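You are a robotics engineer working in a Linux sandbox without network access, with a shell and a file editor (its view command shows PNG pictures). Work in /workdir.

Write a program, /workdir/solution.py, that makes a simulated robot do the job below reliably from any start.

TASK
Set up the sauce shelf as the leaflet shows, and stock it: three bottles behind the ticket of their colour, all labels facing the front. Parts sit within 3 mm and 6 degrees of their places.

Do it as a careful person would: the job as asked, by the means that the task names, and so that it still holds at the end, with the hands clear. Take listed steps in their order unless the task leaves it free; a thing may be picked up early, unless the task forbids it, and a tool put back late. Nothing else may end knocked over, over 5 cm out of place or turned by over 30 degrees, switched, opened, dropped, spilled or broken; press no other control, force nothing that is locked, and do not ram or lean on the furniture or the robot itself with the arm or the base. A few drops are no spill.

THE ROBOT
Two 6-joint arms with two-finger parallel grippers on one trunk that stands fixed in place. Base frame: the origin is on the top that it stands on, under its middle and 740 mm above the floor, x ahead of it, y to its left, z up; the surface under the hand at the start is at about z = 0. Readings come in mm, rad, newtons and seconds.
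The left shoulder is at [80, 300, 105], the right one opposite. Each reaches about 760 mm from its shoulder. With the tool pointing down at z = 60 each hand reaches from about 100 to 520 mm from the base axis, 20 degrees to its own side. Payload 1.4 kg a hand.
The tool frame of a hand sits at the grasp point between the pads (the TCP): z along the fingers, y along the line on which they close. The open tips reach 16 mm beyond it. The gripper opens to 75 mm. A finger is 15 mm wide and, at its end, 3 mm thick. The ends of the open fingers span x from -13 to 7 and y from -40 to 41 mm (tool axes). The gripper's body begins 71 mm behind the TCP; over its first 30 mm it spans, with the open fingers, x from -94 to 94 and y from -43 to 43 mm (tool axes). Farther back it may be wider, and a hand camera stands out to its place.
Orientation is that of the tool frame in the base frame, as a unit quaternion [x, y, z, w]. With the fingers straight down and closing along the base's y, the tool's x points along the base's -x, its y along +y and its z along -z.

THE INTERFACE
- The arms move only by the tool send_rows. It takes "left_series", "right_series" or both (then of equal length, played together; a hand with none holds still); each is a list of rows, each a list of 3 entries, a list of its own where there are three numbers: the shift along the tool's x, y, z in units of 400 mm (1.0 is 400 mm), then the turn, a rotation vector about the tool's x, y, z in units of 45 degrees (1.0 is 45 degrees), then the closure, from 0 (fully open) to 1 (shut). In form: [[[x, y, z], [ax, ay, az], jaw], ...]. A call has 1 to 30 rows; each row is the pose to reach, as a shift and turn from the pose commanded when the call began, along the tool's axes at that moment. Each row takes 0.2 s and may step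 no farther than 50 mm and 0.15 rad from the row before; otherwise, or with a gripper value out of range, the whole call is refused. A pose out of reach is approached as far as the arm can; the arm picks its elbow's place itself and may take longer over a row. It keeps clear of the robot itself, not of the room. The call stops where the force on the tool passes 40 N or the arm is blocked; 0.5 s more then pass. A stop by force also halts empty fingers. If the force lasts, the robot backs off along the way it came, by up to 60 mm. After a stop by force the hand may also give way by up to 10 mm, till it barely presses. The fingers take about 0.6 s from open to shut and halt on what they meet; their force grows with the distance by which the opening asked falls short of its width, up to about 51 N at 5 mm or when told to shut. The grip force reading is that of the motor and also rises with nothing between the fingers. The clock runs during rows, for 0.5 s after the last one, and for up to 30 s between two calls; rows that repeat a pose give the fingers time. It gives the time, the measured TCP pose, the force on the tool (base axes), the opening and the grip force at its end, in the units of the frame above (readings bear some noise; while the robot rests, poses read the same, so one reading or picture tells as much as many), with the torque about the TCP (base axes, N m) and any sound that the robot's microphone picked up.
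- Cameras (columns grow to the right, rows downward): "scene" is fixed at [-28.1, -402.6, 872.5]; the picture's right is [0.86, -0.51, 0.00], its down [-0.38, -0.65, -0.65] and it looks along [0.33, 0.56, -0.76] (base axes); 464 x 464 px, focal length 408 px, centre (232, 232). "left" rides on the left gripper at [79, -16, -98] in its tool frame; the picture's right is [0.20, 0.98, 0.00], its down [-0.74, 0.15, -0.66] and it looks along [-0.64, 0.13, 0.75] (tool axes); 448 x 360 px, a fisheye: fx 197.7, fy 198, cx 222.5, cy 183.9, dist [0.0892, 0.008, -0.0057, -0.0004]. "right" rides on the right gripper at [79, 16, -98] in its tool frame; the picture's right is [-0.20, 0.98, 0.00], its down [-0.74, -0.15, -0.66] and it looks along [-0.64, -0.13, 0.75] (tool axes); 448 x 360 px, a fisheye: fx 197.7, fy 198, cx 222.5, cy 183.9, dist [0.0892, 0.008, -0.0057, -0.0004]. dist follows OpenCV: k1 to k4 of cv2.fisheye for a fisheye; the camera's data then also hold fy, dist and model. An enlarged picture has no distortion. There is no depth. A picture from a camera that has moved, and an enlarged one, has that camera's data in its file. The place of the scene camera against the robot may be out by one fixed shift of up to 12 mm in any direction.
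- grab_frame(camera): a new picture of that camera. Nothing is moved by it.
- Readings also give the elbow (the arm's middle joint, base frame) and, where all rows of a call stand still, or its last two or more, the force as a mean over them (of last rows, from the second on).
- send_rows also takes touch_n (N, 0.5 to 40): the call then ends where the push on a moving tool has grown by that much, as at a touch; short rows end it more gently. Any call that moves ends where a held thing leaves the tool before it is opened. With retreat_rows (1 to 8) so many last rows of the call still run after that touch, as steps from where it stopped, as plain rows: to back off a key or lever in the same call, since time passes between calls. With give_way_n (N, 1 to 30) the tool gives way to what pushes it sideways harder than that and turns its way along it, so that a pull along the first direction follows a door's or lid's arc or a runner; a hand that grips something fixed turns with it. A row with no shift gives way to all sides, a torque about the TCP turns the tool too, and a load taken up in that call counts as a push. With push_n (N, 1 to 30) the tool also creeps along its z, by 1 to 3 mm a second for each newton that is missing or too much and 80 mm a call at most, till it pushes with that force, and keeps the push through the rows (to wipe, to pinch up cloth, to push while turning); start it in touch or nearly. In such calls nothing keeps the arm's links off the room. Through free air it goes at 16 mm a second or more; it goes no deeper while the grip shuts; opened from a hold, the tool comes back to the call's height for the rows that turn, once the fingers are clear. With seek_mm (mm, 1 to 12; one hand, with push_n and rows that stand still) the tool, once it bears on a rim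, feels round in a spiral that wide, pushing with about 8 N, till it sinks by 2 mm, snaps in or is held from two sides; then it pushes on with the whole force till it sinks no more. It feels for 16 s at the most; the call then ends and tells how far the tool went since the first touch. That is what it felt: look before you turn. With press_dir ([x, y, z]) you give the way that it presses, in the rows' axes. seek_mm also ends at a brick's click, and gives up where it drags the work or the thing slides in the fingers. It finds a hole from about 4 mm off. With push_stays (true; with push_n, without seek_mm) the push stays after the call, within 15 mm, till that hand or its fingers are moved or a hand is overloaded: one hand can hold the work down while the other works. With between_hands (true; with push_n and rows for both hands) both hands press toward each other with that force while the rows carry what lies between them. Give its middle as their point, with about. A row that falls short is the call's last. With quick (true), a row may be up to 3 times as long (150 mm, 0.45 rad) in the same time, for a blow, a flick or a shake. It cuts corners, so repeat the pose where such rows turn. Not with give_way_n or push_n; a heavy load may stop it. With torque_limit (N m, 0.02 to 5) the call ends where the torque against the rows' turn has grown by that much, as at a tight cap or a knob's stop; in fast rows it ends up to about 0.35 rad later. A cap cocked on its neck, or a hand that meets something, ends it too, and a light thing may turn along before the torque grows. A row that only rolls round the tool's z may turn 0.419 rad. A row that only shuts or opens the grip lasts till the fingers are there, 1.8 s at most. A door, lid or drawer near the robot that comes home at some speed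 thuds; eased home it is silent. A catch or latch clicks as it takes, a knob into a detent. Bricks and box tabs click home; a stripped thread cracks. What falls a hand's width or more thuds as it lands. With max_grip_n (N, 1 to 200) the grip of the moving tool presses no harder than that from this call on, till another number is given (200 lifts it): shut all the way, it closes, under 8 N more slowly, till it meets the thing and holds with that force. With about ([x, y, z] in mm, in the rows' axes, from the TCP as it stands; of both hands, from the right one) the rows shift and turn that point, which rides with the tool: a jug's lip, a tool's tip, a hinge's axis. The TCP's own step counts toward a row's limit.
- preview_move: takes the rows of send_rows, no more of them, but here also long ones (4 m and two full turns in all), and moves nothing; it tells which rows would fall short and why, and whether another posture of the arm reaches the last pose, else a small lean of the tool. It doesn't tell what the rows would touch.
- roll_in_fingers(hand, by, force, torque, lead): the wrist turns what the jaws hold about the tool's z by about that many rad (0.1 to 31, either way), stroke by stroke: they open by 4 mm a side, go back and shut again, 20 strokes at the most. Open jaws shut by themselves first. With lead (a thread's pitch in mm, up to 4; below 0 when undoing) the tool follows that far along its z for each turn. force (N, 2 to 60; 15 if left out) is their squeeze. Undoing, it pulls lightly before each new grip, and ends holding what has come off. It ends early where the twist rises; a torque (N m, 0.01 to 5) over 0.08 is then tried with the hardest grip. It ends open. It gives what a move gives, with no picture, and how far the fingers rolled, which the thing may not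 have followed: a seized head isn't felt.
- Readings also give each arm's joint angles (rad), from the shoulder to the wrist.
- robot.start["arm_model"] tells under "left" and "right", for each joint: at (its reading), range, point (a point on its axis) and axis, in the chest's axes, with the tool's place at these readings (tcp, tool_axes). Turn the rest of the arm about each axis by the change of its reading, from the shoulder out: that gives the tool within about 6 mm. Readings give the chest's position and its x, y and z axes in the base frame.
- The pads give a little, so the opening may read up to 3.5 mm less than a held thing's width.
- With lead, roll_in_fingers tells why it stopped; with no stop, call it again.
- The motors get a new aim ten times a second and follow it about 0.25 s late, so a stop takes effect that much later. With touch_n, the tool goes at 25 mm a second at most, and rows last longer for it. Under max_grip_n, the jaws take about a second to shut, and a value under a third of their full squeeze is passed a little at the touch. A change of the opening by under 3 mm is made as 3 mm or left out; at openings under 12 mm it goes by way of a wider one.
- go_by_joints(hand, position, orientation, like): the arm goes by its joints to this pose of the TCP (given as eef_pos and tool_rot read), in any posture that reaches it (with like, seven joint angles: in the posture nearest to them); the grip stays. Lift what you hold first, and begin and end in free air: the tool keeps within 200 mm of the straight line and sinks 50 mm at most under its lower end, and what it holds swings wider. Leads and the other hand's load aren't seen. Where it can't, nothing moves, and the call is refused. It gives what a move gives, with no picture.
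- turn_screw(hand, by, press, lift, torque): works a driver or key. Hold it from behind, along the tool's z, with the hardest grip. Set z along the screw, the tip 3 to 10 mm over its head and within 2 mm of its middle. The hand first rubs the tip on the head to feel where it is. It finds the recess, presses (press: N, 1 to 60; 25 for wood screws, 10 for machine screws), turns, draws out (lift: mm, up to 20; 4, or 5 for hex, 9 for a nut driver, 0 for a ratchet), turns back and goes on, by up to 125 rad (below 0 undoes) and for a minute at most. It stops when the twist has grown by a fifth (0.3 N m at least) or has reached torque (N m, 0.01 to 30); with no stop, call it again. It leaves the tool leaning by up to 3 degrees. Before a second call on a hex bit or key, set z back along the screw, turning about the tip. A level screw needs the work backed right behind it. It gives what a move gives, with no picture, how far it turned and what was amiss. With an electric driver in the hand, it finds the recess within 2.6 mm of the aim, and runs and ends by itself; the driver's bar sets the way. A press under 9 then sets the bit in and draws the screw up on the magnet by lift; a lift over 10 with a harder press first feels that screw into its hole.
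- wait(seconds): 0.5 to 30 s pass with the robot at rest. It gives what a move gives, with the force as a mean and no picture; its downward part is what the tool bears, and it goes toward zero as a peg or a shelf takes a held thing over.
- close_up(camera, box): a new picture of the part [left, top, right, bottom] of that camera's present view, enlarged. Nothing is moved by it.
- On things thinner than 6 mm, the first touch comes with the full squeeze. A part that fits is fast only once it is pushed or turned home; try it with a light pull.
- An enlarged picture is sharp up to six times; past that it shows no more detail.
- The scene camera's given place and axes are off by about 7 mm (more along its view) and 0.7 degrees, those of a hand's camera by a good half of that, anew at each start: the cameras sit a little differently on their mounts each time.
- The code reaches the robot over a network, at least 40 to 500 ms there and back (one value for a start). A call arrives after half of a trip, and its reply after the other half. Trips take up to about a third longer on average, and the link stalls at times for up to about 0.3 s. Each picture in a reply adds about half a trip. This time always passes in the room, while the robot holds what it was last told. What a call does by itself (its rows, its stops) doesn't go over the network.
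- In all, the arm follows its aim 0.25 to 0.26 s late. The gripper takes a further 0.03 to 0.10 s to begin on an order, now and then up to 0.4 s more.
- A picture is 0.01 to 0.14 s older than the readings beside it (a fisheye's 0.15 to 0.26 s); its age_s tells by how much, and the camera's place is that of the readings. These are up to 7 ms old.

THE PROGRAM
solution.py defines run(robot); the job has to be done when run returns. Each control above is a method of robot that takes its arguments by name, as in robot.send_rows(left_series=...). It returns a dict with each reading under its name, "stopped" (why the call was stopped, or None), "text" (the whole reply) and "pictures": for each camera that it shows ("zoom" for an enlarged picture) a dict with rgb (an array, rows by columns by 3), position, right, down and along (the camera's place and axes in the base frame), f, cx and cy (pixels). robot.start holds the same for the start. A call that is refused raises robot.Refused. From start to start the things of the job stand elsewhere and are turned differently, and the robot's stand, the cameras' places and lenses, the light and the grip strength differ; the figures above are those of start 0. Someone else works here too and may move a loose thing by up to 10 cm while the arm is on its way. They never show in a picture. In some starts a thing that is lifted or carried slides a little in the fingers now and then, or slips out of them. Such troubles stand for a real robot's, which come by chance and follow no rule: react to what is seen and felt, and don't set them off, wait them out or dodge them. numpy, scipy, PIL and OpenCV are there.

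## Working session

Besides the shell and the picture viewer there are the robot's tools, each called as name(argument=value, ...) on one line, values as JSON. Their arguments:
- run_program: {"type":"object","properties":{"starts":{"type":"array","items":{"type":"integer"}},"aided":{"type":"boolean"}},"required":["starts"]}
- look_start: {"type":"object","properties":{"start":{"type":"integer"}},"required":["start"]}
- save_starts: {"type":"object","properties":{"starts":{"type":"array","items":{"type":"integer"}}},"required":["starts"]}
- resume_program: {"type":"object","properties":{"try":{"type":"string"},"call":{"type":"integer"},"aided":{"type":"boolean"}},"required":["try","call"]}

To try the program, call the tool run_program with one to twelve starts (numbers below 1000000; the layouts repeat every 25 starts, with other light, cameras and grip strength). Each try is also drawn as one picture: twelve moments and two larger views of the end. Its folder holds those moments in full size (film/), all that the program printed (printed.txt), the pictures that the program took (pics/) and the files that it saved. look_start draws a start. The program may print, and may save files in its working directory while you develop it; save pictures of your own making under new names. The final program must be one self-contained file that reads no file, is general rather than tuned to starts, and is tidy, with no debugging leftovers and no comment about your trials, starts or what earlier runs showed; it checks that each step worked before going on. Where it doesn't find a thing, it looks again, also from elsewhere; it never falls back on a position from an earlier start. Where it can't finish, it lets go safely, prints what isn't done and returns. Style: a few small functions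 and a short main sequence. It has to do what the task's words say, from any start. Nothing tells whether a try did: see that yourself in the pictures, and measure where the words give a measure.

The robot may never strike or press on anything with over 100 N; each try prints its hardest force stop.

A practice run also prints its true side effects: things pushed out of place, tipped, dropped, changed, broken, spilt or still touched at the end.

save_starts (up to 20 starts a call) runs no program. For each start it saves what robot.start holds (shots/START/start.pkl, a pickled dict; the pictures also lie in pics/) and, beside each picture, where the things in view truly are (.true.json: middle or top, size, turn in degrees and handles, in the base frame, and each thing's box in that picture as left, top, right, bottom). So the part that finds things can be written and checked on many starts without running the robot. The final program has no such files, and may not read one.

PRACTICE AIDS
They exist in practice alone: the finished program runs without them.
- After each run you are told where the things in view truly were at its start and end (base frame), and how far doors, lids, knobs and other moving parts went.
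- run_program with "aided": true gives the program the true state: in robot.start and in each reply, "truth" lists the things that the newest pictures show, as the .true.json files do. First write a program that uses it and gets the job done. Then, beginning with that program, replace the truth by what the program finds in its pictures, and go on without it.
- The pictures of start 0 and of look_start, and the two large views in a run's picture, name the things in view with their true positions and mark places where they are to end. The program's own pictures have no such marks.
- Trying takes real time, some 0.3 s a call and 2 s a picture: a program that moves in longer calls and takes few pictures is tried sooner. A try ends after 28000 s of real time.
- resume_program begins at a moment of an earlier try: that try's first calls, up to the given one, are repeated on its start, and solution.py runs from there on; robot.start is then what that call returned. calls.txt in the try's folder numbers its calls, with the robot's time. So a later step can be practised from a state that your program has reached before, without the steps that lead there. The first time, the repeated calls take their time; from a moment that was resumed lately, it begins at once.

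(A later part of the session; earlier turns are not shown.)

run_program(starts=[106,108,110,111,112,113,118,119,120,123,105,115], aided=true)

```text
start 106: the program ran to its end; ended at 2630 s after 1295 calls; force stops 0; side effects: none; picture: runs/025_start106/film.png
truly, at the start (base frame, mm): shelf deck middle [309.0, 206.0, 18.0], turned -173.0 degrees; lane divider middle [365.0, 355.0, 48.0], turned -1.0 degrees; lane divider middle [365.0, 389.0, 48.0], turned -1.0 degrees; lane divider middle [366.0, 423.0, 48.0], turned -1.0 degrees; lane divider middle [367.0, 457.0, 48.0], turned -1.0 degrees; front fence middle [367.0, 492.0, 45.0], turned -1.0 degrees; back board middle [369.0, 577.0, 94.0], turned -1.0 degrees; header sign middle [368.0, 533.0, 30.0], turned -1.0 degrees; mild sauce bottle middle [299.0, -75.0, 59.0], turned -60.0 degrees; mild sauce bottle middle [387.0, 7.0, 59.0], turned -140.0 degrees; mild sauce bottle middle [567.0, -120.0, 59.0], turned -97.0 degrees; medium sauce bottle middle [311.0, -162.0, 59.0], turned -102.0 degrees; medium sauce bottle middle [387.0, -75.0, 59.0], turned -30.0 degrees; medium sauce bottle middle [469.0, 7.0, 59.0], turned -160.0 degrees; hot sauce bottle middle [304.0, 33.0, 59.0], turned -37.0 degrees; hot sauce bottle middle [396.0, -160.0, 59.0], turned -86.0 degrees
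truly, at the end (base frame, mm): shelf deck middle [310.0, 206.0, 18.0], turned -173.0 degrees; lane divider middle [342.0, 202.0, 53.0], turned -83.0 degrees; lane divider middle [406.0, 210.0, 53.0], turned -82.0 degrees; lane divider middle [279.0, 194.0, 53.0], turned -83.0 degrees; lane divider middle [215.0, 185.0, 53.0], turned -83.0 degrees; front fence middle [300.0, 278.0, 50.0], turned 7.0 degrees; back board middle [321.0, 118.0, 99.0], turned 7.0 degrees; header sign middle [321.0, 118.0, 197.0], turned -173.0 degrees; price ticket middle [361.0, 305.0, 47.0], turned -172.0 degrees; mild sauce bottle middle [375.0, 206.0, 95.0], turned -171.0 degrees; mild sauce bottle middle [382.0, 157.0, 95.0], turned -171.0 degrees; mild sauce bottle middle [367.0, 256.0, 95.0], turned -172.0 degrees; price ticket middle [297.0, 297.0, 47.0], turned -173.0 degrees; medium sauce bottle middle [317.0, 148.0, 95.0], turned -168.0 degrees; medium sauce bottle middle [304.0, 249.0, 95.0], turned -170.0 degrees; medium sauce bottle middle [314.0, 198.0, 95.0], turned -172.0 degrees
Setback: the left arm stopped short (held back)
Setback: the fence did not go in
Setback: the deck is not where it was
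Setback: the deck is not where it was
Setback: the deck is not where it was
Setback: the deck is not where it was
Setback: the left arm stopped short (stopped in row 6 (left hand): the held thing left the tool; the commanded pose is now the measured one)
Setback: the deck is not where it was
Setback: the deck is not where it was
The shelf is set up and stocked.

start 108: the program ran to its end; ended at 2211 s after 1195 calls; force stops 0; side effects: none; picture: runs/025_start108/film.png
truly, at the start (base frame, mm): shelf deck middle [359.0, 197.0, 18.0], turned -100.0 degrees; lane divider middle [303.0, 393.0, 48.0], turned -4.0 degrees; lane divider middle [305.0, 427.0, 48.0], turned -4.0 degrees; lane divider middle [307.0, 461.0, 48.0], turned -4.0 degrees; lane divider middle [309.0, 495.0, 48.0], turned -4.0 degrees; front fence middle [311.0, 530.0, 45.0], turned -4.0 degrees; back board middle [316.0, 615.0, 94.0], turned -4.0 degrees; header sign middle [314.0, 571.0, 30.0], turned -4.0 degrees; price ticket middle [169.0, -110.0, 30.0], turned -103.0 degrees; mild sauce bottle middle [305.0, -76.0, 59.0], turned -63.0 degrees; mild sauce bottle middle [387.0, 7.0, 59.0], turned -140.0 degrees; mild sauce bottle middle [515.0, -178.0, 59.0], turned -52.0 degrees; price ticket middle [203.0, 42.0, 30.0], turned -103.0 degrees; medium sauce bottle middle [298.0, -173.0, 59.0], turned -112.0 degrees; medium sauce bottle middle [387.0, -75.0, 59.0], turned -30.0 degrees; medium sauce bottle middle [544.0, 14.0, 59.0], turned -177.0 degrees
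truly, at the end (base frame, mm): shelf deck middle [359.0, 197.0, 18.0], turned -100.0 degrees; lane divider middle [383.0, 290.0, 53.0], turned -10.0 degrees; lane divider middle [372.0, 227.0, 53.0], turned -10.0 degrees; lane divider middle [361.0, 164.0, 53.0], turned -10.0 degrees; lane divider middle [350.0, 101.0, 53.0], turned -10.0 degrees; front fence middle [287.0, 209.0, 50.0], turned -100.0 degrees; back board middle [447.0, 181.0, 99.0], turned -100.0 degrees; header sign middle [445.0, 173.0, 204.0], turned -100.0 degrees; price ticket middle [279.0, 275.0, 47.0], turned -100.0 degrees; mild sauce bottle middle [378.0, 257.0, 95.0], turned -100.0 degrees; mild sauce bottle middle [428.0, 254.0, 95.0], turned -100.0 degrees; mild sauce bottle middle [329.0, 266.0, 95.0], turned -99.0 degrees; price ticket middle [268.0, 212.0, 47.0], turned -100.0 degrees; medium sauce bottle middle [417.0, 185.0, 95.0], turned -99.0 degrees; medium sauce bottle middle [367.0, 192.0, 95.0], turned -100.0 degrees; medium sauce bottle middle [319.0, 205.0, 95.0], turned -100.0 degrees
Setback: the header did not go in
Setback: the deck is not where it was
Setback: the deck is not where it was
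Setback: the deck is not where it was
Setback: the deck is not where it was
Setback: the deck is not where it was
Setback: the deck is not where it was
Setback: the deck is not where it was
Setback: the deck is not where it was
Setback: the deck is not where it was
Setback: the deck is not where it was
Setback: the deck is not where it was
Setback: the deck is not where it was
Setback: no way was found to bring the board to its place
Setback: no way was found to bring the board to its place
Setback: no way was found to bring the board to its place
Setback: no way was found to bring the board to its place
Setback: no way was found to bring the board to its place
Setback: no way was found to bring the board to its place
Setback: no way was found to bring the board to its place
Given up: no way was found to bring the board to its place
Not in place: board, black bottle

start 110: the program ran to its end; ended at 1407 s after 641 calls; force stops 0; side effects: none; picture: runs/025_start110/film.png
truly, at the start (base frame, mm): shelf deck middle [332.0, 192.0, 18.0], turned -102.0 degrees; lane divider middle [256.0, 388.0, 48.0], turned -16.0 degrees; lane divider middle [265.0, 421.0, 48.0], turned -16.0 degrees; lane divider middle [274.0, 454.0, 48.0], turned -16.0 degrees; lane divider middle [284.0, 486.0, 48.0], turned -16.0 degrees; front fence middle [293.0, 520.0, 45.0], turned -16.0 degrees; back board middle [316.0, 602.0, 94.0], turned -16.0 degrees; header sign middle [304.0, 559.0, 30.0], turned -16.0 degrees; price ticket middle [229.0, -171.0, 30.0], turned -87.0 degrees; mild sauce bottle middle [305.0, -75.0, 59.0], turned -55.0 degrees; mild sauce bottle middle [387.0, 7.0, 59.0], turned -140.0 degrees; mild sauce bottle middle [471.0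, -174.0, 59.0], turned -67.0 degrees; price ticket middle [220.0, -15.0, 30.0], turned -87.0 degrees; medium sauce bottle middle [301.0, -183.0, 59.0], turned -107.0 degrees; medium sauce bottle middle [387.0, -75.0, 59.0], turned -30.0 degrees; medium sauce bottle middle [471.0, 13.0, 59.0], turned -158.0 degrees
truly, at the end (base frame, mm): shelf deck middle [332.0, 192.0, 18.0], turned -102.0 degrees; lane divider middle [359.0, 285.0, 53.0], turned -12.0 degrees; lane divider middle [346.0, 222.0, 53.0], turned -12.0 degrees; lane divider middle [333.0, 159.0, 53.0], turned -12.0 degrees; lane divider middle [320.0, 97.0, 53.0], turned -12.0 degrees; front fence middle [260.0, 207.0, 50.0], turned -102.0 degrees; back board middle [419.0, 174.0, 99.0], turned -102.0 degrees; header sign middle [419.0, 173.0, 197.0], turned -102.0 degrees; price ticket middle [255.0, 274.0, 47.0], turned -102.0 degrees; mild sauce bottle middle [353.0, 251.0, 95.0], turned -102.0 degrees; mild sauce bottle middle [406.0, 242.0, 95.0], turned -102.0 degrees; mild sauce bottle middle [303.0, 262.0, 95.0], turned -102.0 degrees; price ticket middle [241.0, 211.0, 47.0], turned -103.0 degrees; medium sauce bottle middle [392.0, 179.0, 95.0], turned -104.0 degrees; medium sauce bottle middle [292.0, 199.0, 95.0], turned -102.0 degrees; medium sauce bottle middle [342.0, 188.0, 95.0], turned -101.0 degrees
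The shelf is set up and stocked.

start 111: the program ran to its end; ended at 1428 s after 696 calls; force stops 0; side effects: none; picture: runs/025_start111/film.png
truly, at the start (base frame, mm): shelf deck middle [256.0, 90.0, 18.0], turned -89.0 degrees; lane divider middle [268.0, 300.0, 48.0], turned 9.0 degrees; lane divider middle [263.0, 333.0, 48.0], turned 9.0 degrees; lane divider middle [257.0, 367.0, 48.0], turned 9.0 degrees; lane divider middle [252.0, 400.0, 48.0], turned 9.0 degrees; front fence middle [246.0, 435.0, 45.0], turned 9.0 degrees; back board middle [232.0, 519.0, 94.0], turned 9.0 degrees; header sign middle [239.0, 476.0, 30.0], turned 9.0 degrees; price ticket middle [113.0, -152.0, 30.0], turned -91.0 degrees; mild sauce bottle middle [255.0, -175.0, 59.0], turned -55.0 degrees; mild sauce bottle middle [337.0, -93.0, 59.0], turned -140.0 degrees; mild sauce bottle middle [435.0, -263.0, 59.0], turned -108.0 degrees; price ticket middle [115.0, 4.0, 30.0], turned -91.0 degrees; medium sauce bottle middle [250.0, -258.0, 59.0], turned -118.0 degrees; medium sauce bottle middle [337.0, -175.0, 59.0], turned -30.0 degrees; medium sauce bottle middle [426.0, -86.0, 59.0], turned -161.0 degrees
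truly, at the end (base frame, mm): shelf deck middle [256.0, 90.0, 18.0], turned -89.0 degrees; lane divider middle [262.0, 186.0, 53.0], turned 1.0 degrees; lane divider middle [263.0, 122.0, 53.0], turned 1.0 degrees; lane divider middle [264.0, 58.0, 53.0], turned 1.0 degrees; lane divider middle [266.0, -6.0, 53.0], turned 1.0 degrees; front fence middle [182.0, 88.0, 50.0], turned -89.0 degrees; back board middle [345.0, 91.0, 99.0], turned -89.0 degrees; header sign middle [344.0, 91.0, 197.0], turned -89.0 degrees; price ticket middle [163.0, 152.0, 47.0], turned -89.0 degrees; mild sauce bottle middle [213.0, 156.0, 95.0], turned -90.0 degrees; mild sauce bottle middle [317.0, 153.0, 95.0], turned -89.0 degrees; mild sauce bottle middle [265.0, 157.0, 95.0], turned -90.0 degrees; price ticket middle [163.0, 88.0, 47.0], turned -89.0 degrees; medium sauce bottle middle [316.0, 93.0, 95.0], turned -90.0 degrees; medium sauce bottle middle [215.0, 92.0, 95.0], turned -88.0 degrees; medium sauce bottle middle [266.0, 93.0, 95.0], turned -90.0 degrees
Setback: the right arm stopped short (stopped in row 5 (right hand): the held thing left the tool; the commanded pose is now the measured one)
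Setback: the right arm stopped short (stopped in row 6 (right hand): the held thing left the tool; the commanded pose is now the measured one)
The shelf is set up and stocked.

start 112: the program ran to its end; ended at 1427 s after 732 calls; force stops 0; side effects: none; picture: runs/025_start112/film.png
truly, at the start (base frame, mm): shelf deck middle [358.0, 175.0, 18.0], turned -86.0 degrees; lane divider middle [305.0, 388.0, 48.0], turned -19.0 degrees; lane divider middle [316.0, 420.0, 48.0], turned -19.0 degrees; lane divider middle [327.0, 452.0, 48.0], turned -19.0 degrees; lane divider middle [337.0, 484.0, 48.0], turned -19.0 degrees; front fence middle [349.0, 517.0, 45.0], turned -19.0 degrees; back board middle [376.0, 598.0, 94.0], turned -19.0 degrees; header sign middle [362.0, 556.0, 30.0], turned -19.0 degrees; price ticket middle [100.0, -44.0, 30.0], turned -127.0 degrees; mild sauce bottle middle [305.0, -75.0, 59.0], turned -55.0 degrees; mild sauce bottle middle [387.0, 7.0, 59.0], turned -140.0 degrees; mild sauce bottle middle [586.0, -139.0, 59.0], turned -80.0 degrees; price ticket middle [193.0, 81.0, 30.0], turned -127.0 degrees; medium sauce bottle middle [305.0, -169.0, 59.0], turned -119.0 degrees; medium sauce bottle middle [387.0, -75.0, 59.0], turned -30.0 degrees; medium sauce bottle middle [475.0, 7.0, 59.0], turned -154.0 degrees
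truly, at the end (base frame, mm): shelf deck middle [358.0, 175.0, 18.0], turned -86.0 degrees; lane divider middle [358.0, 271.0, 53.0], turned 4.0 degrees; lane divider middle [362.0, 208.0, 53.0], turned 4.0 degrees; lane divider middle [367.0, 144.0, 53.0], turned 4.0 degrees; lane divider middle [372.0, 80.0, 53.0], turned 4.0 degrees; front fence middle [285.0, 170.0, 50.0], turned -86.0 degrees; back board middle [446.0, 181.0, 99.0], turned -86.0 degrees; header sign middle [446.0, 180.0, 197.0], turned -86.0 degrees; price ticket middle [261.0, 233.0, 47.0], turned -86.0 degrees; mild sauce bottle middle [363.0, 238.0, 95.0], turned -86.0 degrees; mild sauce bottle middle [413.0, 243.0, 95.0], turned -86.0 degrees; mild sauce bottle middle [314.0, 239.0, 95.0], turned -87.0 degrees; price ticket middle [265.0, 169.0, 47.0], turned -86.0 degrees; medium sauce bottle middle [417.0, 176.0, 95.0], turned -87.0 degrees; medium sauce bottle middle [367.0, 175.0, 95.0], turned -86.0 degrees; medium sauce bottle middle [313.0, 175.0, 95.0], turned -87.0 degrees
The shelf is set up and stocked.

start 113: the program ran to its end; ended at 1355 s after 700 calls; force stops 0; side effects: none; picture: runs/025_start113/film.png
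truly, at the start (base frame, mm): shelf deck middle [343.0, 199.0, 18.0], turned -82.0 degrees; lane divider middle [320.0, 383.0, 48.0], turned 9.0 degrees; lane divider middle [315.0, 417.0, 48.0], turned 9.0 degrees; lane divider middle [310.0, 451.0, 48.0], turned 9.0 degrees; lane divider middle [304.0, 484.0, 48.0], turned 9.0 degrees; front fence middle [299.0, 519.0, 45.0], turned 9.0 degrees; back board middle [286.0, 603.0, 94.0], turned 9.0 degrees; header sign middle [293.0, 559.0, 30.0], turned 9.0 degrees; price ticket middle [168.0, -92.0, 30.0], turned -96.0 degrees; mild sauce bottle middle [296.0, -77.0, 59.0], turned -77.0 degrees; mild sauce bottle middle [387.0, 7.0, 59.0], turned -140.0 degrees; mild sauce bottle middle [471.0, -193.0, 59.0], turned -91.0 degrees; price ticket middle [184.0, 63.0, 30.0], turned -96.0 degrees; medium sauce bottle middle [307.0, -198.0, 59.0], turned -95.0 degrees; medium sauce bottle middle [387.0, -75.0, 59.0], turned -30.0 degrees; medium sauce bottle middle [485.0, 25.0, 59.0], turned -163.0 degrees
truly, at the end (base frame, mm): shelf deck middle [343.0, 199.0, 18.0], turned -82.0 degrees; lane divider middle [337.0, 295.0, 53.0], turned 8.0 degrees; lane divider middle [346.0, 232.0, 53.0], turned 8.0 degrees; lane divider middle [355.0, 168.0, 53.0], turned 8.0 degrees; lane divider middle [364.0, 105.0, 53.0], turned 8.0 degrees; front fence middle [271.0, 189.0, 50.0], turned -82.0 degrees; back board middle [431.0, 211.0, 99.0], turned -82.0 degrees; header sign middle [431.0, 211.0, 197.0], turned -82.0 degrees; price ticket middle [243.0, 250.0, 47.0], turned -82.0 degrees; mild sauce bottle middle [346.0, 260.0, 95.0], turned -82.0 degrees; mild sauce bottle middle [395.0, 271.0, 95.0], turned -83.0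 degrees; mild sauce bottle middle [294.0, 256.0, 95.0], turned -84.0 degrees; price ticket middle [252.0, 187.0, 47.0], turned -82.0 degrees; medium sauce bottle middle [401.0, 204.0, 95.0], turned -81.0 degrees; medium sauce bottle middle [351.0, 197.0, 95.0], turned -81.0 degrees; medium sauce bottle middle [301.0, 197.0, 95.0], turned -82.0 degrees
Setback: the deck is not where it was
Setback: the green bottle or its place has shifted
Setback: no way was found to bring the board to its place
Setback: no way was found to bring the board to its place
Setback: no way was found to bring the board to its place
Setback: no way was found to bring the board to its place
Setback: no way was found to bring the board to its place
Setback: no way was found to bring the board to its place
Setback: no way was found to bring the board to its place
Given up: no way was found to bring the board to its place
Not in place: board

start 118: the program ran to its end; ended at 1072 s after 626 calls; force stops 0; side effects: none; picture: runs/025_start118/film.png
truly, at the start (base frame, mm): shelf deck middle [377.0, 194.0, 18.0], turned -84.0 degrees; lane divider middle [261.0, 412.0, 48.0], turned -25.0 degrees; lane divider middle [276.0, 443.0, 48.0], turned -25.0 degrees; lane divider middle [290.0, 474.0, 48.0], turned -25.0 degrees; lane divider middle [304.0, 505.0, 48.0], turned -25.0 degrees; front fence middle [319.0, 537.0, 45.0], turned -25.0 degrees; back board middle [354.0, 614.0, 94.0], turned -25.0 degrees; header sign middle [336.0, 574.0, 30.0], turned -25.0 degrees; price ticket middle [150.0, -63.0, 30.0], turned -87.0 degrees; mild sauce bottle middle [305.0, -75.0, 59.0], turned -55.0 degrees; mild sauce bottle middle [387.0, 7.0, 59.0], turned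 -140.0 degrees; mild sauce bottle middle [532.0, -155.0, 59.0], turned -85.0 degrees; price ticket middle [143.0, 92.0, 30.0], turned -87.0 degrees; medium sauce bottle middle [304.0, -168.0, 59.0], turned -111.0 degrees; medium sauce bottle middle [387.0, -75.0, 59.0], turned -30.0 degrees; medium sauce bottle middle [473.0, 8.0, 59.0], turned -176.0 degrees
truly, at the end (base frame, mm): shelf deck middle [377.0, 194.0, 18.0], turned -84.0 degrees; lane divider middle [382.0, 226.0, 53.0], turned 5.0 degrees; lane divider middle [375.0, 290.0, 53.0], turned 6.0 degrees; lane divider middle [388.0, 162.0, 53.0], turned 6.0 degrees; lane divider middle [394.0, 99.0, 53.0], turned 5.0 degrees; front fence middle [304.0, 186.0, 50.0], turned -84.0 degrees; back board middle [466.0, 202.0, 99.0], turned -84.0 degrees; header sign middle [466.0, 202.0, 197.0], turned -84.0 degrees; price ticket middle [279.0, 249.0, 47.0], turned -84.0 degrees; mild sauce bottle middle [381.0, 258.0, 95.0], turned -84.0 degrees; mild sauce bottle middle [432.0, 263.0, 95.0], turned -84.0 degrees; mild sauce bottle middle [327.0, 254.0, 95.0], turned -82.0 degrees; price ticket middle [285.0, 185.0, 47.0], turned -84.0 degrees; medium sauce bottle middle [438.0, 199.0, 95.0], turned -85.0 degrees; medium sauce bottle middle [385.0, 189.0, 95.0], turned -83.0 degrees; medium sauce bottle middle [334.0, 191.0, 95.0], turned -87.0 degrees
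The shelf is set up and stocked.

start 119: the program ran to its end; ended at 1372 s after 757 calls; force stops 0; side effects: none; picture: runs/025_start119/film.png
truly, at the start (base frame, mm): shelf deck middle [389.0, 190.0, 18.0], turned -90.0 degrees; lane divider middle [259.0, 380.0, 48.0], turned -10.0 degrees; lane divider middle [265.0, 414.0, 48.0], turned -10.0 degrees; lane divider middle [271.0, 447.0, 48.0], turned -10.0 degrees; lane divider middle [276.0, 481.0, 48.0], turned -10.0 degrees; front fence middle [282.0, 515.0, 45.0], turned -10.0 degrees; back board middle [296.0, 599.0, 94.0], turned -10.0 degrees; header sign middle [289.0, 556.0, 30.0], turned -10.0 degrees; price ticket middle [197.0, -178.0, 30.0], turned -87.0 degrees; mild sauce bottle middle [305.0, -75.0, 59.0], turned -55.0 degrees; mild sauce bottle middle [387.0, 7.0, 59.0], turned -140.0 degrees; mild sauce bottle middle [497.0, -193.0, 59.0], turned -64.0 degrees; price ticket middle [190.0, -22.0, 30.0], turned -87.0 degrees; medium sauce bottle middle [305.0, -157.0, 59.0], turned -115.0 degrees; medium sauce bottle middle [387.0, -75.0, 59.0], turned -30.0 degrees; medium sauce bottle middle [476.0, 16.0, 59.0], turned -166.0 degrees
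truly, at the end (base frame, mm): shelf deck middle [389.0, 190.0, 18.0], turned -90.0 degrees; lane divider middle [396.0, 286.0, 53.0], turned 0.0 degrees; lane divider middle [396.0, 222.0, 53.0], turned 0.0 degrees; lane divider middle [397.0, 158.0, 53.0], turned 0.0 degrees; lane divider middle [397.0, 94.0, 53.0], turned 0.0 degrees; front fence middle [316.0, 189.0, 50.0], turned -90.0 degrees; back board middle [478.0, 190.0, 99.0], turned -90.0 degrees; header sign middle [479.0, 190.0, 197.0], turned -90.0 degrees; price ticket middle [296.0, 253.0, 47.0], turned -90.0 degrees; mild sauce bottle middle [399.0, 253.0, 95.0], turned -94.0 degrees; mild sauce bottle middle [450.0, 255.0, 95.0], turned -89.0 degrees; mild sauce bottle middle [344.0, 250.0, 95.0], turned -91.0 degrees; price ticket middle [296.0, 189.0, 47.0], turned -90.0 degrees; medium sauce bottle middle [450.0, 190.0, 95.0], turned -90.0 degrees; medium sauce bottle middle [347.0, 188.0, 95.0], turned -91.0 degrees; medium sauce bottle middle [399.0, 190.0, 95.0], turned -90.0 degrees
Setback: the left arm stopped short (stopped in row 8 (left hand): the held thing left the tool; the commanded pose is now the measured one)
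Setback: no way was found to bring the yellow bottle to its place
Setback: no way was found to bring the yellow bottle to its place
Setback: no way was found to bring the yellow bottle to its place
Setback: no way was found to bring the yellow bottle to its place
Setback: no way was found to bring the yellow bottle to its place
Setback: no way was found to bring the yellow bottle to its place
Setback: no way was found to bring the yellow bottle to its place
Given up: no way was found to bring the yellow bottle to its place
Not in place: yellow bottle

start 120: the program ran to its end; ended at 1161 s after 658 calls; force stops 0; side effects: none; picture: runs/025_start120/film.png
truly, at the start (base frame, mm): shelf deck middle [302.0, 196.0, 18.0], turned -83.0 degrees; lane divider middle [324.0, 383.0, 48.0], turned -16.0 degrees; lane divider middle [333.0, 415.0, 48.0], turned -16.0 degrees; lane divider middle [342.0, 448.0, 48.0], turned -16.0 degrees; lane divider middle [351.0, 481.0, 48.0], turned -16.0 degrees; front fence middle [361.0, 514.0, 45.0], turned -16.0 degrees; back board middle [384.0, 596.0, 94.0], turned -16.0 degrees; header sign middle [372.0, 554.0, 30.0], turned -16.0 degrees; price ticket middle [159.0, -181.0, 30.0], turned -105.0 degrees; mild sauce bottle middle [305.0, -75.0, 59.0], turned -55.0 degrees; mild sauce bottle middle [387.0, 7.0, 59.0], turned -140.0 degrees; mild sauce bottle middle [564.0, -121.0, 59.0], turned -94.0 degrees; price ticket middle [200.0, -30.0, 30.0], turned -105.0 degrees; medium sauce bottle middle [307.0, -197.0, 59.0], turned -110.0 degrees; medium sauce bottle middle [387.0, -75.0, 59.0], turned -30.0 degrees; medium sauce bottle middle [481.0, 24.0, 59.0], turned -146.0 degrees
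truly, at the end (base frame, mm): shelf deck middle [302.0, 196.0, 18.0], turned -83.0 degrees; lane divider middle [297.0, 292.0, 53.0], turned 7.0 degrees; lane divider middle [305.0, 229.0, 53.0], turned 7.0 degrees; lane divider middle [314.0, 165.0, 53.0], turned 7.0 degrees; lane divider middle [322.0, 102.0, 53.0], turned 8.0 degrees; front fence middle [230.0, 186.0, 50.0], turned -83.0 degrees; back board middle [391.0, 207.0, 99.0], turned -83.0 degrees; header sign middle [391.0, 207.0, 197.0], turned -83.0 degrees; price ticket middle [202.0, 247.0, 47.0], turned -82.0 degrees; mild sauce bottle middle [302.0, 258.0, 95.0], turned -84.0 degrees; mild sauce bottle middle [354.0, 265.0, 95.0], turned -81.0 degrees; mild sauce bottle middle [250.0, 254.0, 95.0], turned -81.0 degrees; price ticket middle [211.0, 184.0, 47.0], turned -83.0 degrees; medium sauce bottle middle [361.0, 201.0, 95.0], turned -83.0 degrees; medium sauce bottle middle [259.0, 190.0, 95.0], turned -83.0 degrees; medium sauce bottle middle [311.0, 198.0, 95.0], turned -82.0 degrees
Setback: the yellow bottle or its place has shifted
Setback: the yellow bottle or its place has shifted
The shelf is set up and stocked.

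start 123: the program ran to its end; ended at 1385 s after 814 calls; force stops 0; side effects: none; picture: runs/025_start123/film.png
truly, at the start (base frame, mm): shelf deck middle [343.0, 202.0, 18.0], turned -11.0 degrees; lane divider middle [281.0, 403.0, 48.0], turned -14.0 degrees; lane divider middle [289.0, 436.0, 48.0], turned -14.0 degrees; lane divider middle [298.0, 469.0, 48.0], turned -14.0 degrees; lane divider middle [306.0, 502.0, 48.0], turned -14.0 degrees; front fence middle [314.0, 536.0, 45.0], turned -14.0 degrees; back board middle [334.0, 619.0, 94.0], turned -14.0 degrees; header sign middle [324.0, 576.0, 30.0], turned -14.0 degrees; price ticket middle [96.0, -98.0, 30.0], turned -108.0 degrees; mild sauce bottle middle [305.0, -75.0, 59.0], turned -55.0 degrees; mild sauce bottle middle [387.0, 7.0, 59.0], turned -140.0 degrees; mild sauce bottle middle [583.0, -63.0, 59.0], turned -70.0 degrees; price ticket middle [143.0, 51.0, 30.0], turned -108.0 degrees; medium sauce bottle middle [305.0, -157.0, 59.0], turned -115.0 degrees; medium sauce bottle middle [387.0, -75.0, 59.0], turned -30.0 degrees; medium sauce bottle middle [469.0, 7.0, 59.0], turned -160.0 degrees
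truly, at the end (base frame, mm): shelf deck middle [343.0, 202.0, 18.0], turned -11.0 degrees; lane divider middle [313.0, 215.0, 53.0], turned -101.0 degrees; lane divider middle [250.0, 228.0, 53.0], turned -101.0 degrees; lane divider middle [376.0, 203.0, 53.0], turned -101.0 degrees; lane divider middle [438.0, 192.0, 53.0], turned -101.0 degrees; front fence middle [329.0, 130.0, 50.0], turned -11.0 degrees; back board middle [359.0, 290.0, 99.0], turned -11.0 degrees; header sign middle [368.0, 334.0, 6.0], turned -14.0 degrees; price ticket middle [263.0, 123.0, 47.0], turned -11.0 degrees; mild sauce bottle middle [292.0, 275.0, 95.0], turned -11.0 degrees; mild sauce bottle middle [273.0, 169.0, 95.0], turned -12.0 degrees; mild sauce bottle middle [283.0, 225.0, 95.0], turned -13.0 degrees; price ticket middle [325.0, 111.0, 47.0], turned -11.0 degrees; medium sauce bottle middle [347.0, 212.0, 95.0], turned -11.0 degrees; medium sauce bottle middle [354.0, 262.0, 95.0], turned -10.0 degrees; medium sauce bottle middle [335.0, 161.0, 95.0], turned -11.0 degrees
Setback: the deck is not where it was
Setback: the deck is not where it was
Setback: the deck is not where it was
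Setback: the deck is not where it was
Setback: the yellow bottle has moved
Setback: no way was found to bring the board to its place
Setback: no way was found to bring the board to its place
Setback: no way was found to bring the board to its place
Setback: no way was found to bring the board to its place
Setback: no way was found to bring the board to its place
Setback: no way was found to bring the board to its place
Setback: no way was found to bring the board to its place
Given up: no way was found to bring the board to its place
Not in place: board

start 105: the program ran to its end; ended at 1905 s after 936 calls; force stops 0; side effects: none; picture: runs/025_start105/film.png
truly, at the start (base frame, mm): shelf deck middle [383.0, 190.0, 18.0], turned 75.0 degrees; lane divider middle [229.0, 372.0, 48.0], turned 6.0 degrees; lane divider middle [225.0, 405.0, 48.0], turned 6.0 degrees; lane divider middle [222.0, 439.0, 48.0], turned 6.0 degrees; lane divider middle [219.0, 473.0, 48.0], turned 6.0 degrees; front fence middle [215.0, 508.0, 45.0], turned 6.0 degrees; back board middle [207.0, 593.0, 94.0], turned 6.0 degrees; header sign middle [211.0, 549.0, 30.0], turned 6.0 degrees; price ticket middle [115.0, -40.0, 30.0], turned -109.0 degrees; mild sauce bottle middle [305.0, -75.0, 59.0], turned -55.0 degrees; mild sauce bottle middle [387.0, 7.0, 59.0], turned -140.0 degrees; mild sauce bottle middle [511.0, -164.0, 59.0], turned -48.0 degrees; price ticket middle [167.0, 107.0, 30.0], turned -109.0 degrees; medium sauce bottle middle [307.0, -190.0, 59.0], turned 0.0 degrees; medium sauce bottle middle [387.0, -75.0, 59.0], turned -30.0 degrees; medium sauce bottle middle [469.0, 7.0, 59.0], turned -160.0 degrees
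truly, at the end (base frame, mm): shelf deck middle [383.0, 190.0, 18.0], turned 75.0 degrees; lane divider middle [351.0, 99.0, 53.0], turned -15.0 degrees; lane divider middle [401.0, 285.0, 53.0], turned -15.0 degrees; lane divider middle [384.0, 223.0, 53.0], turned -15.0 degrees; lane divider middle [367.0, 161.0, 53.0], turned -15.0 degrees; front fence middle [454.0, 171.0, 50.0], turned -105.0 degrees; back board middle [297.0, 214.0, 99.0], turned -105.0 degrees; header sign middle [297.0, 214.0, 197.0], turned 75.0 degrees; price ticket middle [456.0, 105.0, 47.0], turned 75.0 degrees; mild sauce bottle middle [310.0, 144.0, 95.0], turned 75.0 degrees; mild sauce bottle middle [407.0, 117.0, 95.0], turned 74.0 degrees; mild sauce bottle middle [359.0, 131.0, 95.0], turned 70.0 degrees; medium sauce bottle middle [327.0, 208.0, 95.0], turned 76.0 degrees; medium sauce bottle middle [373.0, 187.0, 95.0], turned 76.0 degrees; medium sauce bottle middle [428.0, 184.0, 95.0], turned 73.0 degrees; price ticket middle [489.0, 228.0, 47.0], turned 75.0 degrees
Setback: the deck is not where it was
Setback: the right arm stopped short (stopped in row 8 (right hand): the held thing left the tool; the commanded pose is now the measured one)
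The shelf is set up and stocked.

start 115: the program ran to its end; ended at 1337 s after 743 calls; force stops 0; side effects: none; picture: runs/025_start115/film.png
truly, at the start (base frame, mm): shelf deck middle [346.0, 179.0, 18.0], turned 93.0 degrees; lane divider middle [250.0, 375.0, 48.0], turned -16.0 degrees; lane divider middle [260.0, 408.0, 48.0], turned -16.0 degrees; lane divider middle [269.0, 440.0, 48.0], turned -16.0 degrees; lane divider middle [278.0, 473.0, 48.0], turned -16.0 degrees; front fence middle [288.0, 507.0, 45.0], turned -16.0 degrees; back board middle [311.0, 588.0, 94.0], turned -16.0 degrees; header sign middle [299.0, 546.0, 30.0], turned -16.0 degrees; price ticket middle [190.0, -179.0, 30.0], turned -91.0 degrees; mild sauce bottle middle [305.0, -75.0, 59.0], turned -55.0 degrees; mild sauce bottle middle [387.0, 7.0, 59.0], turned -140.0 degrees; mild sauce bottle middle [533.0, -177.0, 59.0], turned -79.0 degrees; price ticket middle [192.0, -23.0, 30.0], turned -91.0 degrees; medium sauce bottle middle [304.0, -183.0, 59.0], turned -107.0 degrees; medium sauce bottle middle [387.0, -75.0, 59.0], turned -30.0 degrees; medium sauce bottle middle [469.0, 7.0, 59.0], turned -160.0 degrees
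truly, at the end (base frame, mm): shelf deck middle [346.0, 179.0, 18.0], turned 93.0 degrees; lane divider middle [334.0, 275.0, 53.0], turned 3.0 degrees; lane divider middle [337.0, 211.0, 53.0], turned 3.0 degrees; lane divider middle [340.0, 147.0, 53.0], turned 3.0 degrees; lane divider middle [343.0, 83.0, 53.0], turned 3.0 degrees; front fence middle [420.0, 182.0, 50.0], turned -87.0 degrees; back board middle [257.0, 174.0, 99.0], turned -87.0 degrees; header sign middle [257.0, 174.0, 197.0], turned 93.0 degrees; price ticket middle [442.0, 120.0, 47.0], turned 93.0 degrees; mild sauce bottle middle [291.0, 112.0, 95.0], turned 91.0 degrees; mild sauce bottle middle [341.0, 117.0, 95.0], turned 95.0 degrees; mild sauce bottle middle [396.0, 118.0, 95.0], turned 90.0 degrees; price ticket middle [438.0, 183.0, 47.0], turned 93.0 degrees; medium sauce bottle middle [389.0, 180.0, 95.0], turned 92.0 degrees; medium sauce bottle middle [286.0, 175.0, 95.0], turned 93.0 degrees; medium sauce bottle middle [338.0, 175.0, 95.0], turned 92.0 degrees
The shelf is set up and stocked.
```

```bash
cd /workdir; cat tmp/say.sh; for s in 106 108 113 119 123 105 111 120; do echo "== $s"; grep -E "SETBACK|LEANS|STRAIGHT|CRASH|SOUND" runs/025_start$s/say.txt | cut -c1-150 | head -24; done
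```

```text
#!/bin/bash
# say.sh RUN a b [grep]
awk -F'[][ ]' -v a=$2 -v b=$3 '$2>=a && $2<=b' /workdir/runs/$1/say.txt | sed 's/\[  */[/g; s/  */ /g; s/ c[0-9]*\]/]/; s/(\([-0-9.]*\))/\1/g; s/-0\. /0 /g; s/\. / /g; s/\.,/,/g; s/\.\]/]/g; s/, /,/g' | grep -E "${4:-.}" | cut -c1-190
== 106
[203 347s c37] SETBACK the left arm stopped short (held back)
[495 894s c53] SETBACK the fence did not go in
[715 1301s c111] SETBACK the deck is not where it was
[750 1397s c139] SETBACK the deck is not where it was
[786 1498s c167] SETBACK the deck is not where it was
[822 1592s c193] SETBACK the deck is not where it was
[887 1755s c223] SETBACK the left arm stopped short (stopped in row 6 (left hand): the held thing left the tool; the commanded pose is now the measure
[946 1904s c253] SETBACK the deck is not where it was
[1172 2396s c336] SETBACK the deck is not where it was
[1270 2592s c357] LEANS True [ -1.3  86.5 207.2]
[1286 2612s c358] LEANS False [  0.9  87.6 193. ]
[1286 2612s c358] STRAIGHT [  0.9  87.6 193. ]
== 108
[391 672s c46] SETBACK the header did not go in
[530 893s c66] SETBACK the deck is not where it was
[563 964s c77] SETBACK the deck is not where it was
[598 1040s c88] SETBACK the deck is not where it was
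[629 1113s c100] SETBACK the deck is not where it was
[677 1206s c111] SETBACK the deck is not where it was
[710 1276s c120] SETBACK the deck is not where it was
[744 1352s c131] SETBACK the deck is not where it was
[780 1432s c143] SETBACK the deck is not where it was
[858 1571s c158] SETBACK the deck is not where it was
[903 1668s c172] SETBACK the deck is not where it was
[936 1746s c182] SETBACK the deck is not where it was
[1046 1947s c210] SETBACK the deck is not where it was
[1165 2179s c237] LEANS False [  3.1  88.  218.1]
[1165 2179s c237] STRAIGHT [  3.1  88.  218.1]
[1172 2191s c243] SETBACK no way was found to bring the board to its place
[1176 2199s c243] SETBACK no way was found to bring the board to its place
[1179 2201s c243] SETBACK no way was found to bring the board to its place
[1182 2203s c243] SETBACK no way was found to bring the board to its place
[1185 2205s c243] SETBACK no way was found to bring the board to its place
[1188 2207s c243] SETBACK no way was found to bring the board to its place
[1191 2209s c243] SETBACK no way was found to bring the board to its place
== 113
[411 782s c71] SETBACK the deck is not where it was
[630 1233s c120] SETBACK the green bottle or its place has shifted
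[671 1312s c128] LEANS False [ -0.   90.2 217.3]
[671 1312s c128] STRAIGHT [ -0.   90.2 217.3]
[677 1326s c135] SETBACK no way was found to bring the board to its place
[681 1336s c135] SETBACK no way was found to bring the board to its place
[684 1340s c136] SETBACK no way was found to bring the board to its place
[687 1342s c136] SETBACK no way was found to bring the board to its place
[690 1346s c137] SETBACK no way was found to bring the board to its place
[693 1348s c137] SETBACK no way was found to bring the board to its place
[696 1351s c137] SETBACK no way was found to bring the board to its place
== 119
[218 386s c42] SETBACK the left arm stopped short (stopped in row 8 (left hand): the held thing left the tool; the commanded pose is now the measured 
[728 1261s c128] LEANS False [ -0.8  88.6 196.4]
[728 1261s c128] STRAIGHT [ -0.8  88.6 196.4]
[734 1272s c147] SETBACK no way was found to bring the yellow bottle to its place
[738 1296s c158] SETBACK no way was found to bring the yellow bottle to its place
[741 1310s c168] SETBACK no way was found to bring the yellow bottle to its place
[744 1321s c179] SETBACK no way was found to bring the yellow bottle to its place
[747 1335s c190] SETBACK no way was found to bring the yellow bottle to its place
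[750 1348s c200] SETBACK no way was found to bring the yellow bottle to its place
[753 1360s c211] SETBACK no way was found to bring the yellow bottle to its place
== 123
[419 659s c71] SETBACK the deck is not where it was
[452 734s c83] SETBACK the deck is not where it was
[486 809s c93] SETBACK the deck is not where it was
[518 877s c102] SETBACK the deck is not where it was
[590 1014s c116] SETBACK the yellow bottle has moved
[785 1355s c152] LEANS False [  2.7  88.1 217.5]
[785 1355s c152] STRAIGHT [  2.7  88.1 217.5]
[791 1365s c159] SETBACK no way was found to bring the board to its place
[795 1374s c159] SETBACK no way was found to bring the board to its place
[798 1376s c159] SETBACK no way was found to bring the board to its place
[801 1378s c159] SETBACK no way was found to bring the board to its place
[804 1380s c159] SETBACK no way was found to bring the board to its place
[807 1381s c159] SETBACK no way was found to bring the board to its place
[810 1383s c159] SETBACK no way was found to bring the board to its place
== 105
[646 1292s c178] SETBACK the deck is not where it was
[854 1724s c243] SETBACK the right arm stopped short (stopped in row 8 (right hand): the held thing left the tool; the commanded pose is now the measu
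[925 1876s c252] LEANS False [  0.9  87.2 197.5]
[925 1876s c252] STRAIGHT [  0.9  87.2 197.5]
== 111
[390 762s c69] SETBACK the right arm stopped short (stopped in row 5 (right hand): the held thing left the tool; the commanded pose is now the measure
[476 956s c89] SETBACK the right arm stopped short (stopped in row 6 (right hand): the held thing left the tool; the commanded pose is now the measure
[688 1405s c155] LEANS False [ -0.8  87.3 197. ]
[688 1405s c155] STRAIGHT [ -0.8  87.3 197. ]
== 120
[547 953s c108] SETBACK the yellow bottle or its place has shifted
[552 964s c110] SETBACK the yellow bottle or its place has shifted
[650 1143s c126] LEANS False [  0.3  88.8 197.7]
[650 1143s c126] STRAIGHT [  0.3  88.8 197.7]
```

```bash
cd /workdir; cat src/body.py src/belief.py
```

```text
from sight import *

PLAY = np.array([0.003, 0.003, 0.003, 0.004, 0.004, 0.004])
JITTER = np.array([0.001, 0.0006, 0.0006, 0.0008, 0.0015, 0.001])


def finger_balls():
    """Spheres (x, y from the pad's face, z, radius) that fill one finger."""
    rows = []
    for h in (-14, -7, 0, 8, 17, 28, 40, 52, 62):
        r = np.interp(h, (-16, 0, 40, 55), (1.6, 3, 7, 14))
        far = np.interp(h, (-16, 28, 47, 55), (-4, -45, -70, -93))
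        rows += [(x, r, -h, r) for x in np.linspace(8 - r, far + r, max(2, round((8 - far) / max(9, 1.7 * r))))]
    return np.array(rows)


FINGER = finger_balls()
PALM = np.array([(x, y, -82, 15) for x in (-80, -55, -29, -3) for y in (-30, -10, 10, 30)])
NECK = np.array([(-44, 0, -h, 31) for h in (112, 140, 168)])
BRACKET = np.array([(89, 18, -111, 19), (62, 11, -122, 14), (36, 6, -127, 13), (8, 2, -127, 14)])
LINKS = ((0, 1, 6, 40), (1, 2, 6, 38), (2, 3, 2, 36), (3, 4, 2, 37))
GROUPS = np.cumsum([len(FINGER)] * 2 + [len(PALM), len(NECK), len(BRACKET)] + [n for _, _, n, _ in LINKS[:-1]])


def balls(side, q, gap):
    """Centres and radii of spheres that fill the arm and its gripper."""
    T, points = chain(side, q)
    finger, mirror = FINGER + [0, gap / 2, 0, 0], np.array([1, -1, 1, 1])
    hand = np.vstack([finger, finger * mirror, PALM, NECK, BRACKET * mirror if side == "left" else BRACKET])
    centres, radii = [carry(T, hand[:, :3])], [hand[:, 3]]
    for a, b, count, radius in LINKS:
        share = np.arange(1, count + 1)[:, None] / count
        centres.append(points[..., a, None, :] * (1 - share) + points[..., b, None, :] * share)
        radii.append(np.full(count, radius))
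    return np.concatenate(centres, -2), np.concatenate(radii)


def camera_pose(data):
    axes = Rotation.from_matrix(np.array([data["right"], data["down"], data["along"]]).T)
    return pose(data["position"], axes.as_matrix())


class Arm:
    """What is known of one arm: its readings and, from the belief, where it truly is."""

    def __init__(self, belief, side, start):
        self.belief, self.side, self.held, self.grasp = belief, side, None, None
        self.offset, self.play = belief.add(rad([0.6, 0.6, 0.7, 2.8, 2.3, 2.3])), belief.add(PLAY)
        self.base = belief.add(np.full(3, 3.0))
        # The readings are about right for the TCP straight ahead, whatever the wrist's errors.
        ahead = ik(side, pose(BASE[side] + [340, 0, 120], DOWN))[0]
        self.lever = -DOWN @ jacobian(side, ahead)[:3] * [0, 0, 0, 1, 1, 1]
        self.read = joints_of(side, start[side + "_joint angles"])
        self.command, self.opening = self.read, 75.0
        self.take(start)
        mount = inv(fk(side, self.read)) @ camera_pose(start["pictures"][side])
        self.camera = Frame(belief, self, mount, spread(5, 0.45))

    def take(self, reply):
        read = joints_of(self.side, reply[self.side + "_joint angles"])
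        moved = abs(read - self.read).max()
        if moved > 0.0015:
            keep = np.exp(-moved / 0.25)
            self.belief.fade(self.play, keep, np.hypot(PLAY * np.sqrt(1 - keep ** 2), JITTER))
            self.belief.fade(self.offset, 1.0, np.full(6, 0.0008 * np.sqrt(moved)))
        self.read, self.gap = read, reply[self.side + "_finger_gap"]

    @property
    def error(self):
        return self.belief.x[self.offset] + self.belief.x[self.play]

    @property
    def q(self):
        return self.read + self.error

    @property
    def shift(self):
        return self.belief.x[self.base] + self.lever @ self.belief.x[self.offset]

    @property
    def T(self):
        return self.fk(self.q)

    def fk(self, q):
        return pose(self.shift) @ fk(self.side, q)

    def ik(self, T):
        q, margin = ik(self.side, pose(-self.shift) @ T)
        read = q - self.belief.x[self.offset]
        return q, np.minimum(margin + 0.04, np.minimum(read - LOW, HIGH - read).min(-1))

    def balls(self, q, gap):
        centres, radii = balls(self.side, q, gap)
        return centres + self.shift, radii

    def screws(self):
        S = np.zeros((6, len(self.belief.x)))
        S[:, self.offset] = S[:, self.play] = adjoint(self.T) @ jacobian(self.side, self.q)
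        S[:3, self.offset] += self.lever
        S[:3, self.base] = np.eye(3)
        return S


SEATED = spread((0.4, 0.4, 0.2), (1.5, 0.1, 0.3))


def on_bench(mm, degrees):
    return spread((mm, mm, 1.5), (0.15, 0.15, degrees))


class Cell:
    """The work cell as far as it is known, and the cameras that tell about it."""

    def __init__(self, robot):
        self.robot, self.belief, self.rng = robot, Belief(), np.random.default_rng(1)
        self.arms = {side: Arm(self.belief, side, robot.start) for side in BASE}
        self.cameras = {side: arm.camera for side, arm in self.arms.items()}
        self.cameras["scene"] = Frame(self.belief, None, camera_pose(robot.start["pictures"]["scene"]), spread(10, 0.8))
        for camera in self.cameras.values():
            camera.white = np.full(3, 200.0)
        self.lenses = {name: Picture(robot.start["pictures"][name], camera) for name, camera in self.cameras.items()}
        self.things, self.bounds, self.deck = [], {}, None

    def add(self, shape, parent, local, sigma):
        self.things.append(Frame(self.belief, parent, local, sigma, shape))
        return self.things[-1]

    def take(self, reply):
        for arm in self.arms.values():
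            arm.take(reply)
        return reply

    def snap(self, name, box=None):
        reply = self.robot.grab_frame(camera=name) if box is None else self.robot.close_up(camera=name, box=box)
        picture = Picture(reply["pictures"][name if box is None else "zoom"], self.cameras[name])
        picture.name, picture.read = name, self.arms[name].read if name in self.arms else None
        for side, arm in self.arms.items():
            picture.mask(BASE[side] + np.array([[0, 0, 20], [0, 0, 110]]), np.array([60.0, 60.0]))
            centres, radii = arm.balls(arm.q, arm.gap)
            for i, group in enumerate(np.split(np.arange(len(radii)), GROUPS)):
                if i < 4 if side == name else not arm.held:
                    picture.mask(centres[group], radii[group] + (1.5 if side == name else 10))
        return picture

    def zoom(self, name, points):
        """A picture that is enlarged as far as it can be with these points in it."""
        lens = self.lenses[name]
        uv, size = lens.project(carry(inv(lens.camera.T), points)), np.array(lens.rgb.shape[1::-1])
        low, high = np.clip(uv.min(0) - 12, 0, size - 60), np.clip(uv.max(0) + 12, 60, size)
        side = max(*(high - low), 76)
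        corner = np.clip((low + high - side) / 2, 0, size - side).astype(int)
        return self.snap(name, [*corner.tolist(), *(corner + int(side)).tolist()] if side < 300 else None)

    def other(self, arm):
        return next(other for other in self.arms.values() if other is not arm)

    def remove(self, thing):
        self.things = [t for t in self.things if t not in self.family(thing)]

    def named(self, *words):
        return [t for t in self.things if any(word in t.shape.name for word in words)]

    def family(self, thing):
        """A thing and all that sits on it."""
        return [thing] + [t for child in self.things if child.parent is thing for t in self.family(child)]

    def spots_of(self, thing):
        return np.vstack([np.c_[carry(inv(thing.T) @ t.T, t.shape.spots[:, :3]), t.shape.spots[:, 3:]]
                          for t in self.family(thing)])

    def match(self, picture, thing, whole=False, slack=np.zeros((6, 6))):
        """Looks for a thing, or for it and all on it, near where it is believed to be."""
        C, A = self.belief.between(picture.camera, thing)
        doubt = root(A @ self.belief.P @ A.T + np.diag(spread(0.5, 0.1) ** 2) + slack @ slack.T)
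        back = inv(thing.T)
        around = {t: back @ t.T for t in self.things}
        S = self.spots_of(thing)
        S, starts = S[picture.shows(picture.project(carry(C, S[:, :3])))], [(C, doubt)]
        if norm(doubt[:3]).max() > 7:
            starts += [(C, doubt / 2)] + [match_colours(picture, S, C, doubt, self.rng) for _ in range(len(S) > 12)]
        matches = [match_edges(picture, self.family(thing) if whole else [thing], *start, around, self.rng) for start in starts]
        return max(matches, key=lambda match: match.share * match.count ** 0.2)

    def locate(self, picture, thing, whole=False, slack=None, share=0.6, count=20):
        """Refines the belief by a thing's edges in a new picture; tells whether they fit, or None if too few show to say.

        With slack, a root of a covariance, the thing may have shifted since it was last seen."""
        match = self.match(picture, thing, whole)
        if slack is not None:
            shifted = self.match(picture, thing, whole, slack)
            match = shifted if shifted.share > match.share + 0.03 and shifted.count >= count else match
        if match.count < count or match.share < share - 0.1 * ramp(match.count, 100, 300):
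            return False if match.count > 2.5 * count else None
        if slack is not None:
            thing.doubt(slack * (1.0 if self.belief.surprise(picture.camera, thing, *match[:3]) > 10 else 0.1))
        self.belief.update(picture.camera, thing, match.C, match.H, match.b)
        picture.T = picture.camera.T
        return True
from shapes import *


def spread(mm, degrees):
    return np.r_[np.broadcast_to(mm, 3), rad(np.broadcast_to(degrees, 3))]


class Belief:
    """One Kalman filter for all that is uncertain: joint errors, camera mounts and the things' poses."""

    def __init__(self):
        self.x, self.P = np.zeros(0), np.zeros((0, 0))

    def add(self, sigma):
        part = slice(len(self.x), len(self.x) + len(sigma))
        self.x, self.P = np.pad(self.x, (0, len(sigma))), np.pad(self.P, (0, len(sigma)))
        self.fade(part, 0.0, sigma)
        return part

    def fade(self, part, keep, sigma):
        """Keeps this share of what is known of a part, and adds new doubt: spreads, or a root of a covariance."""
        sigma = np.diag(sigma) if np.ndim(sigma) == 1 else sigma
        self.x[part] *= keep
        self.P[part] *= keep
        self.P[:, part] *= keep
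        self.P[part, part] += sigma @ sigma.T

    def between(self, viewer, thing):
        """The thing's pose in the viewer's frame, and its twist per unit of the state."""
        T = thing.T
        return inv(viewer.T) @ T, adjoint(inv(T)) @ (thing.screws() - viewer.screws())

    def update(self, viewer, thing, C, H, b):
        """Takes in a measurement: information H and gradient b of the pose near C."""
        start = self.x.copy()
        for _ in range(3):
            now, A = self.between(viewer, thing)
            off = untwist(inv(C) @ now) + A @ (start - self.x)
            gain = self.P @ A.T @ np.linalg.inv(np.eye(6) + H @ A @ self.P @ A.T)
            self.x = start + gain @ (b - H @ off)
        self.P = self.P - gain @ H @ A @ self.P
        self.P = (self.P + self.P.T) / 2

    def surprise(self, viewer, thing, C, H, b):
        """How unlikely such a measurement is, as a chi-square."""
        now, A = self.between(viewer, thing)
        pull = b - H @ untwist(inv(C) @ now)
        return pull @ np.linalg.solve(H + H @ A @ self.P @ A.T @ H + 1e-6 * np.eye(6), pull)

    def pin(self, viewer, thing, C, rows):
        """Takes in that the thing is at C as far as these rows, each over its spread, see its twist."""
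        self.update(viewer, thing, C, rows.T @ rows, np.zeros(6))


class Frame:
    """A pose on a parent frame (None is the bench), with a correction kept in the belief."""

    def __init__(self, belief, parent, local, sigma, shape=None):
        self.belief, self.shape, self.part = belief, shape, belief.add(sigma)
        self.parent, self.local = parent, local
        self.labelled, self.done, self.home = False, False, None
        self.relays = self.placings = self.setbacks = 0

    def put(self, parent, local, sigma):
        self.parent, self.local = parent, local
        self.belief.fade(self.part, 0.0, sigma)

    def doubt(self, sigma):
        self.belief.fade(self.part, 1.0, sigma)

    def move_onto(self, parent):
        """Lets it ride on another frame from now on."""
        change = np.eye(len(self.belief.x))
        local, change[self.part] = self.belief.between(parent, self)
        self.parent, self.local = parent, local
        self.belief.x[self.part], self.belief.P = 0, change @ self.belief.P @ change.T

    @property
    def on_parent(self):
        return self.local @ twist(self.belief.x[self.part])

    @property
    def T(self):
        return self.parent.T @ self.on_parent if self.parent else self.on_parent

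    def screws(self):
        S = self.parent.screws() if self.parent else np.zeros((6, len(self.belief.x)))
        S[:, self.part] = adjoint(self.T)
        S[:3, self.part][:, :3] = (self.parent.T @ self.local if self.parent else self.local)[:3, :3]
        return S
```

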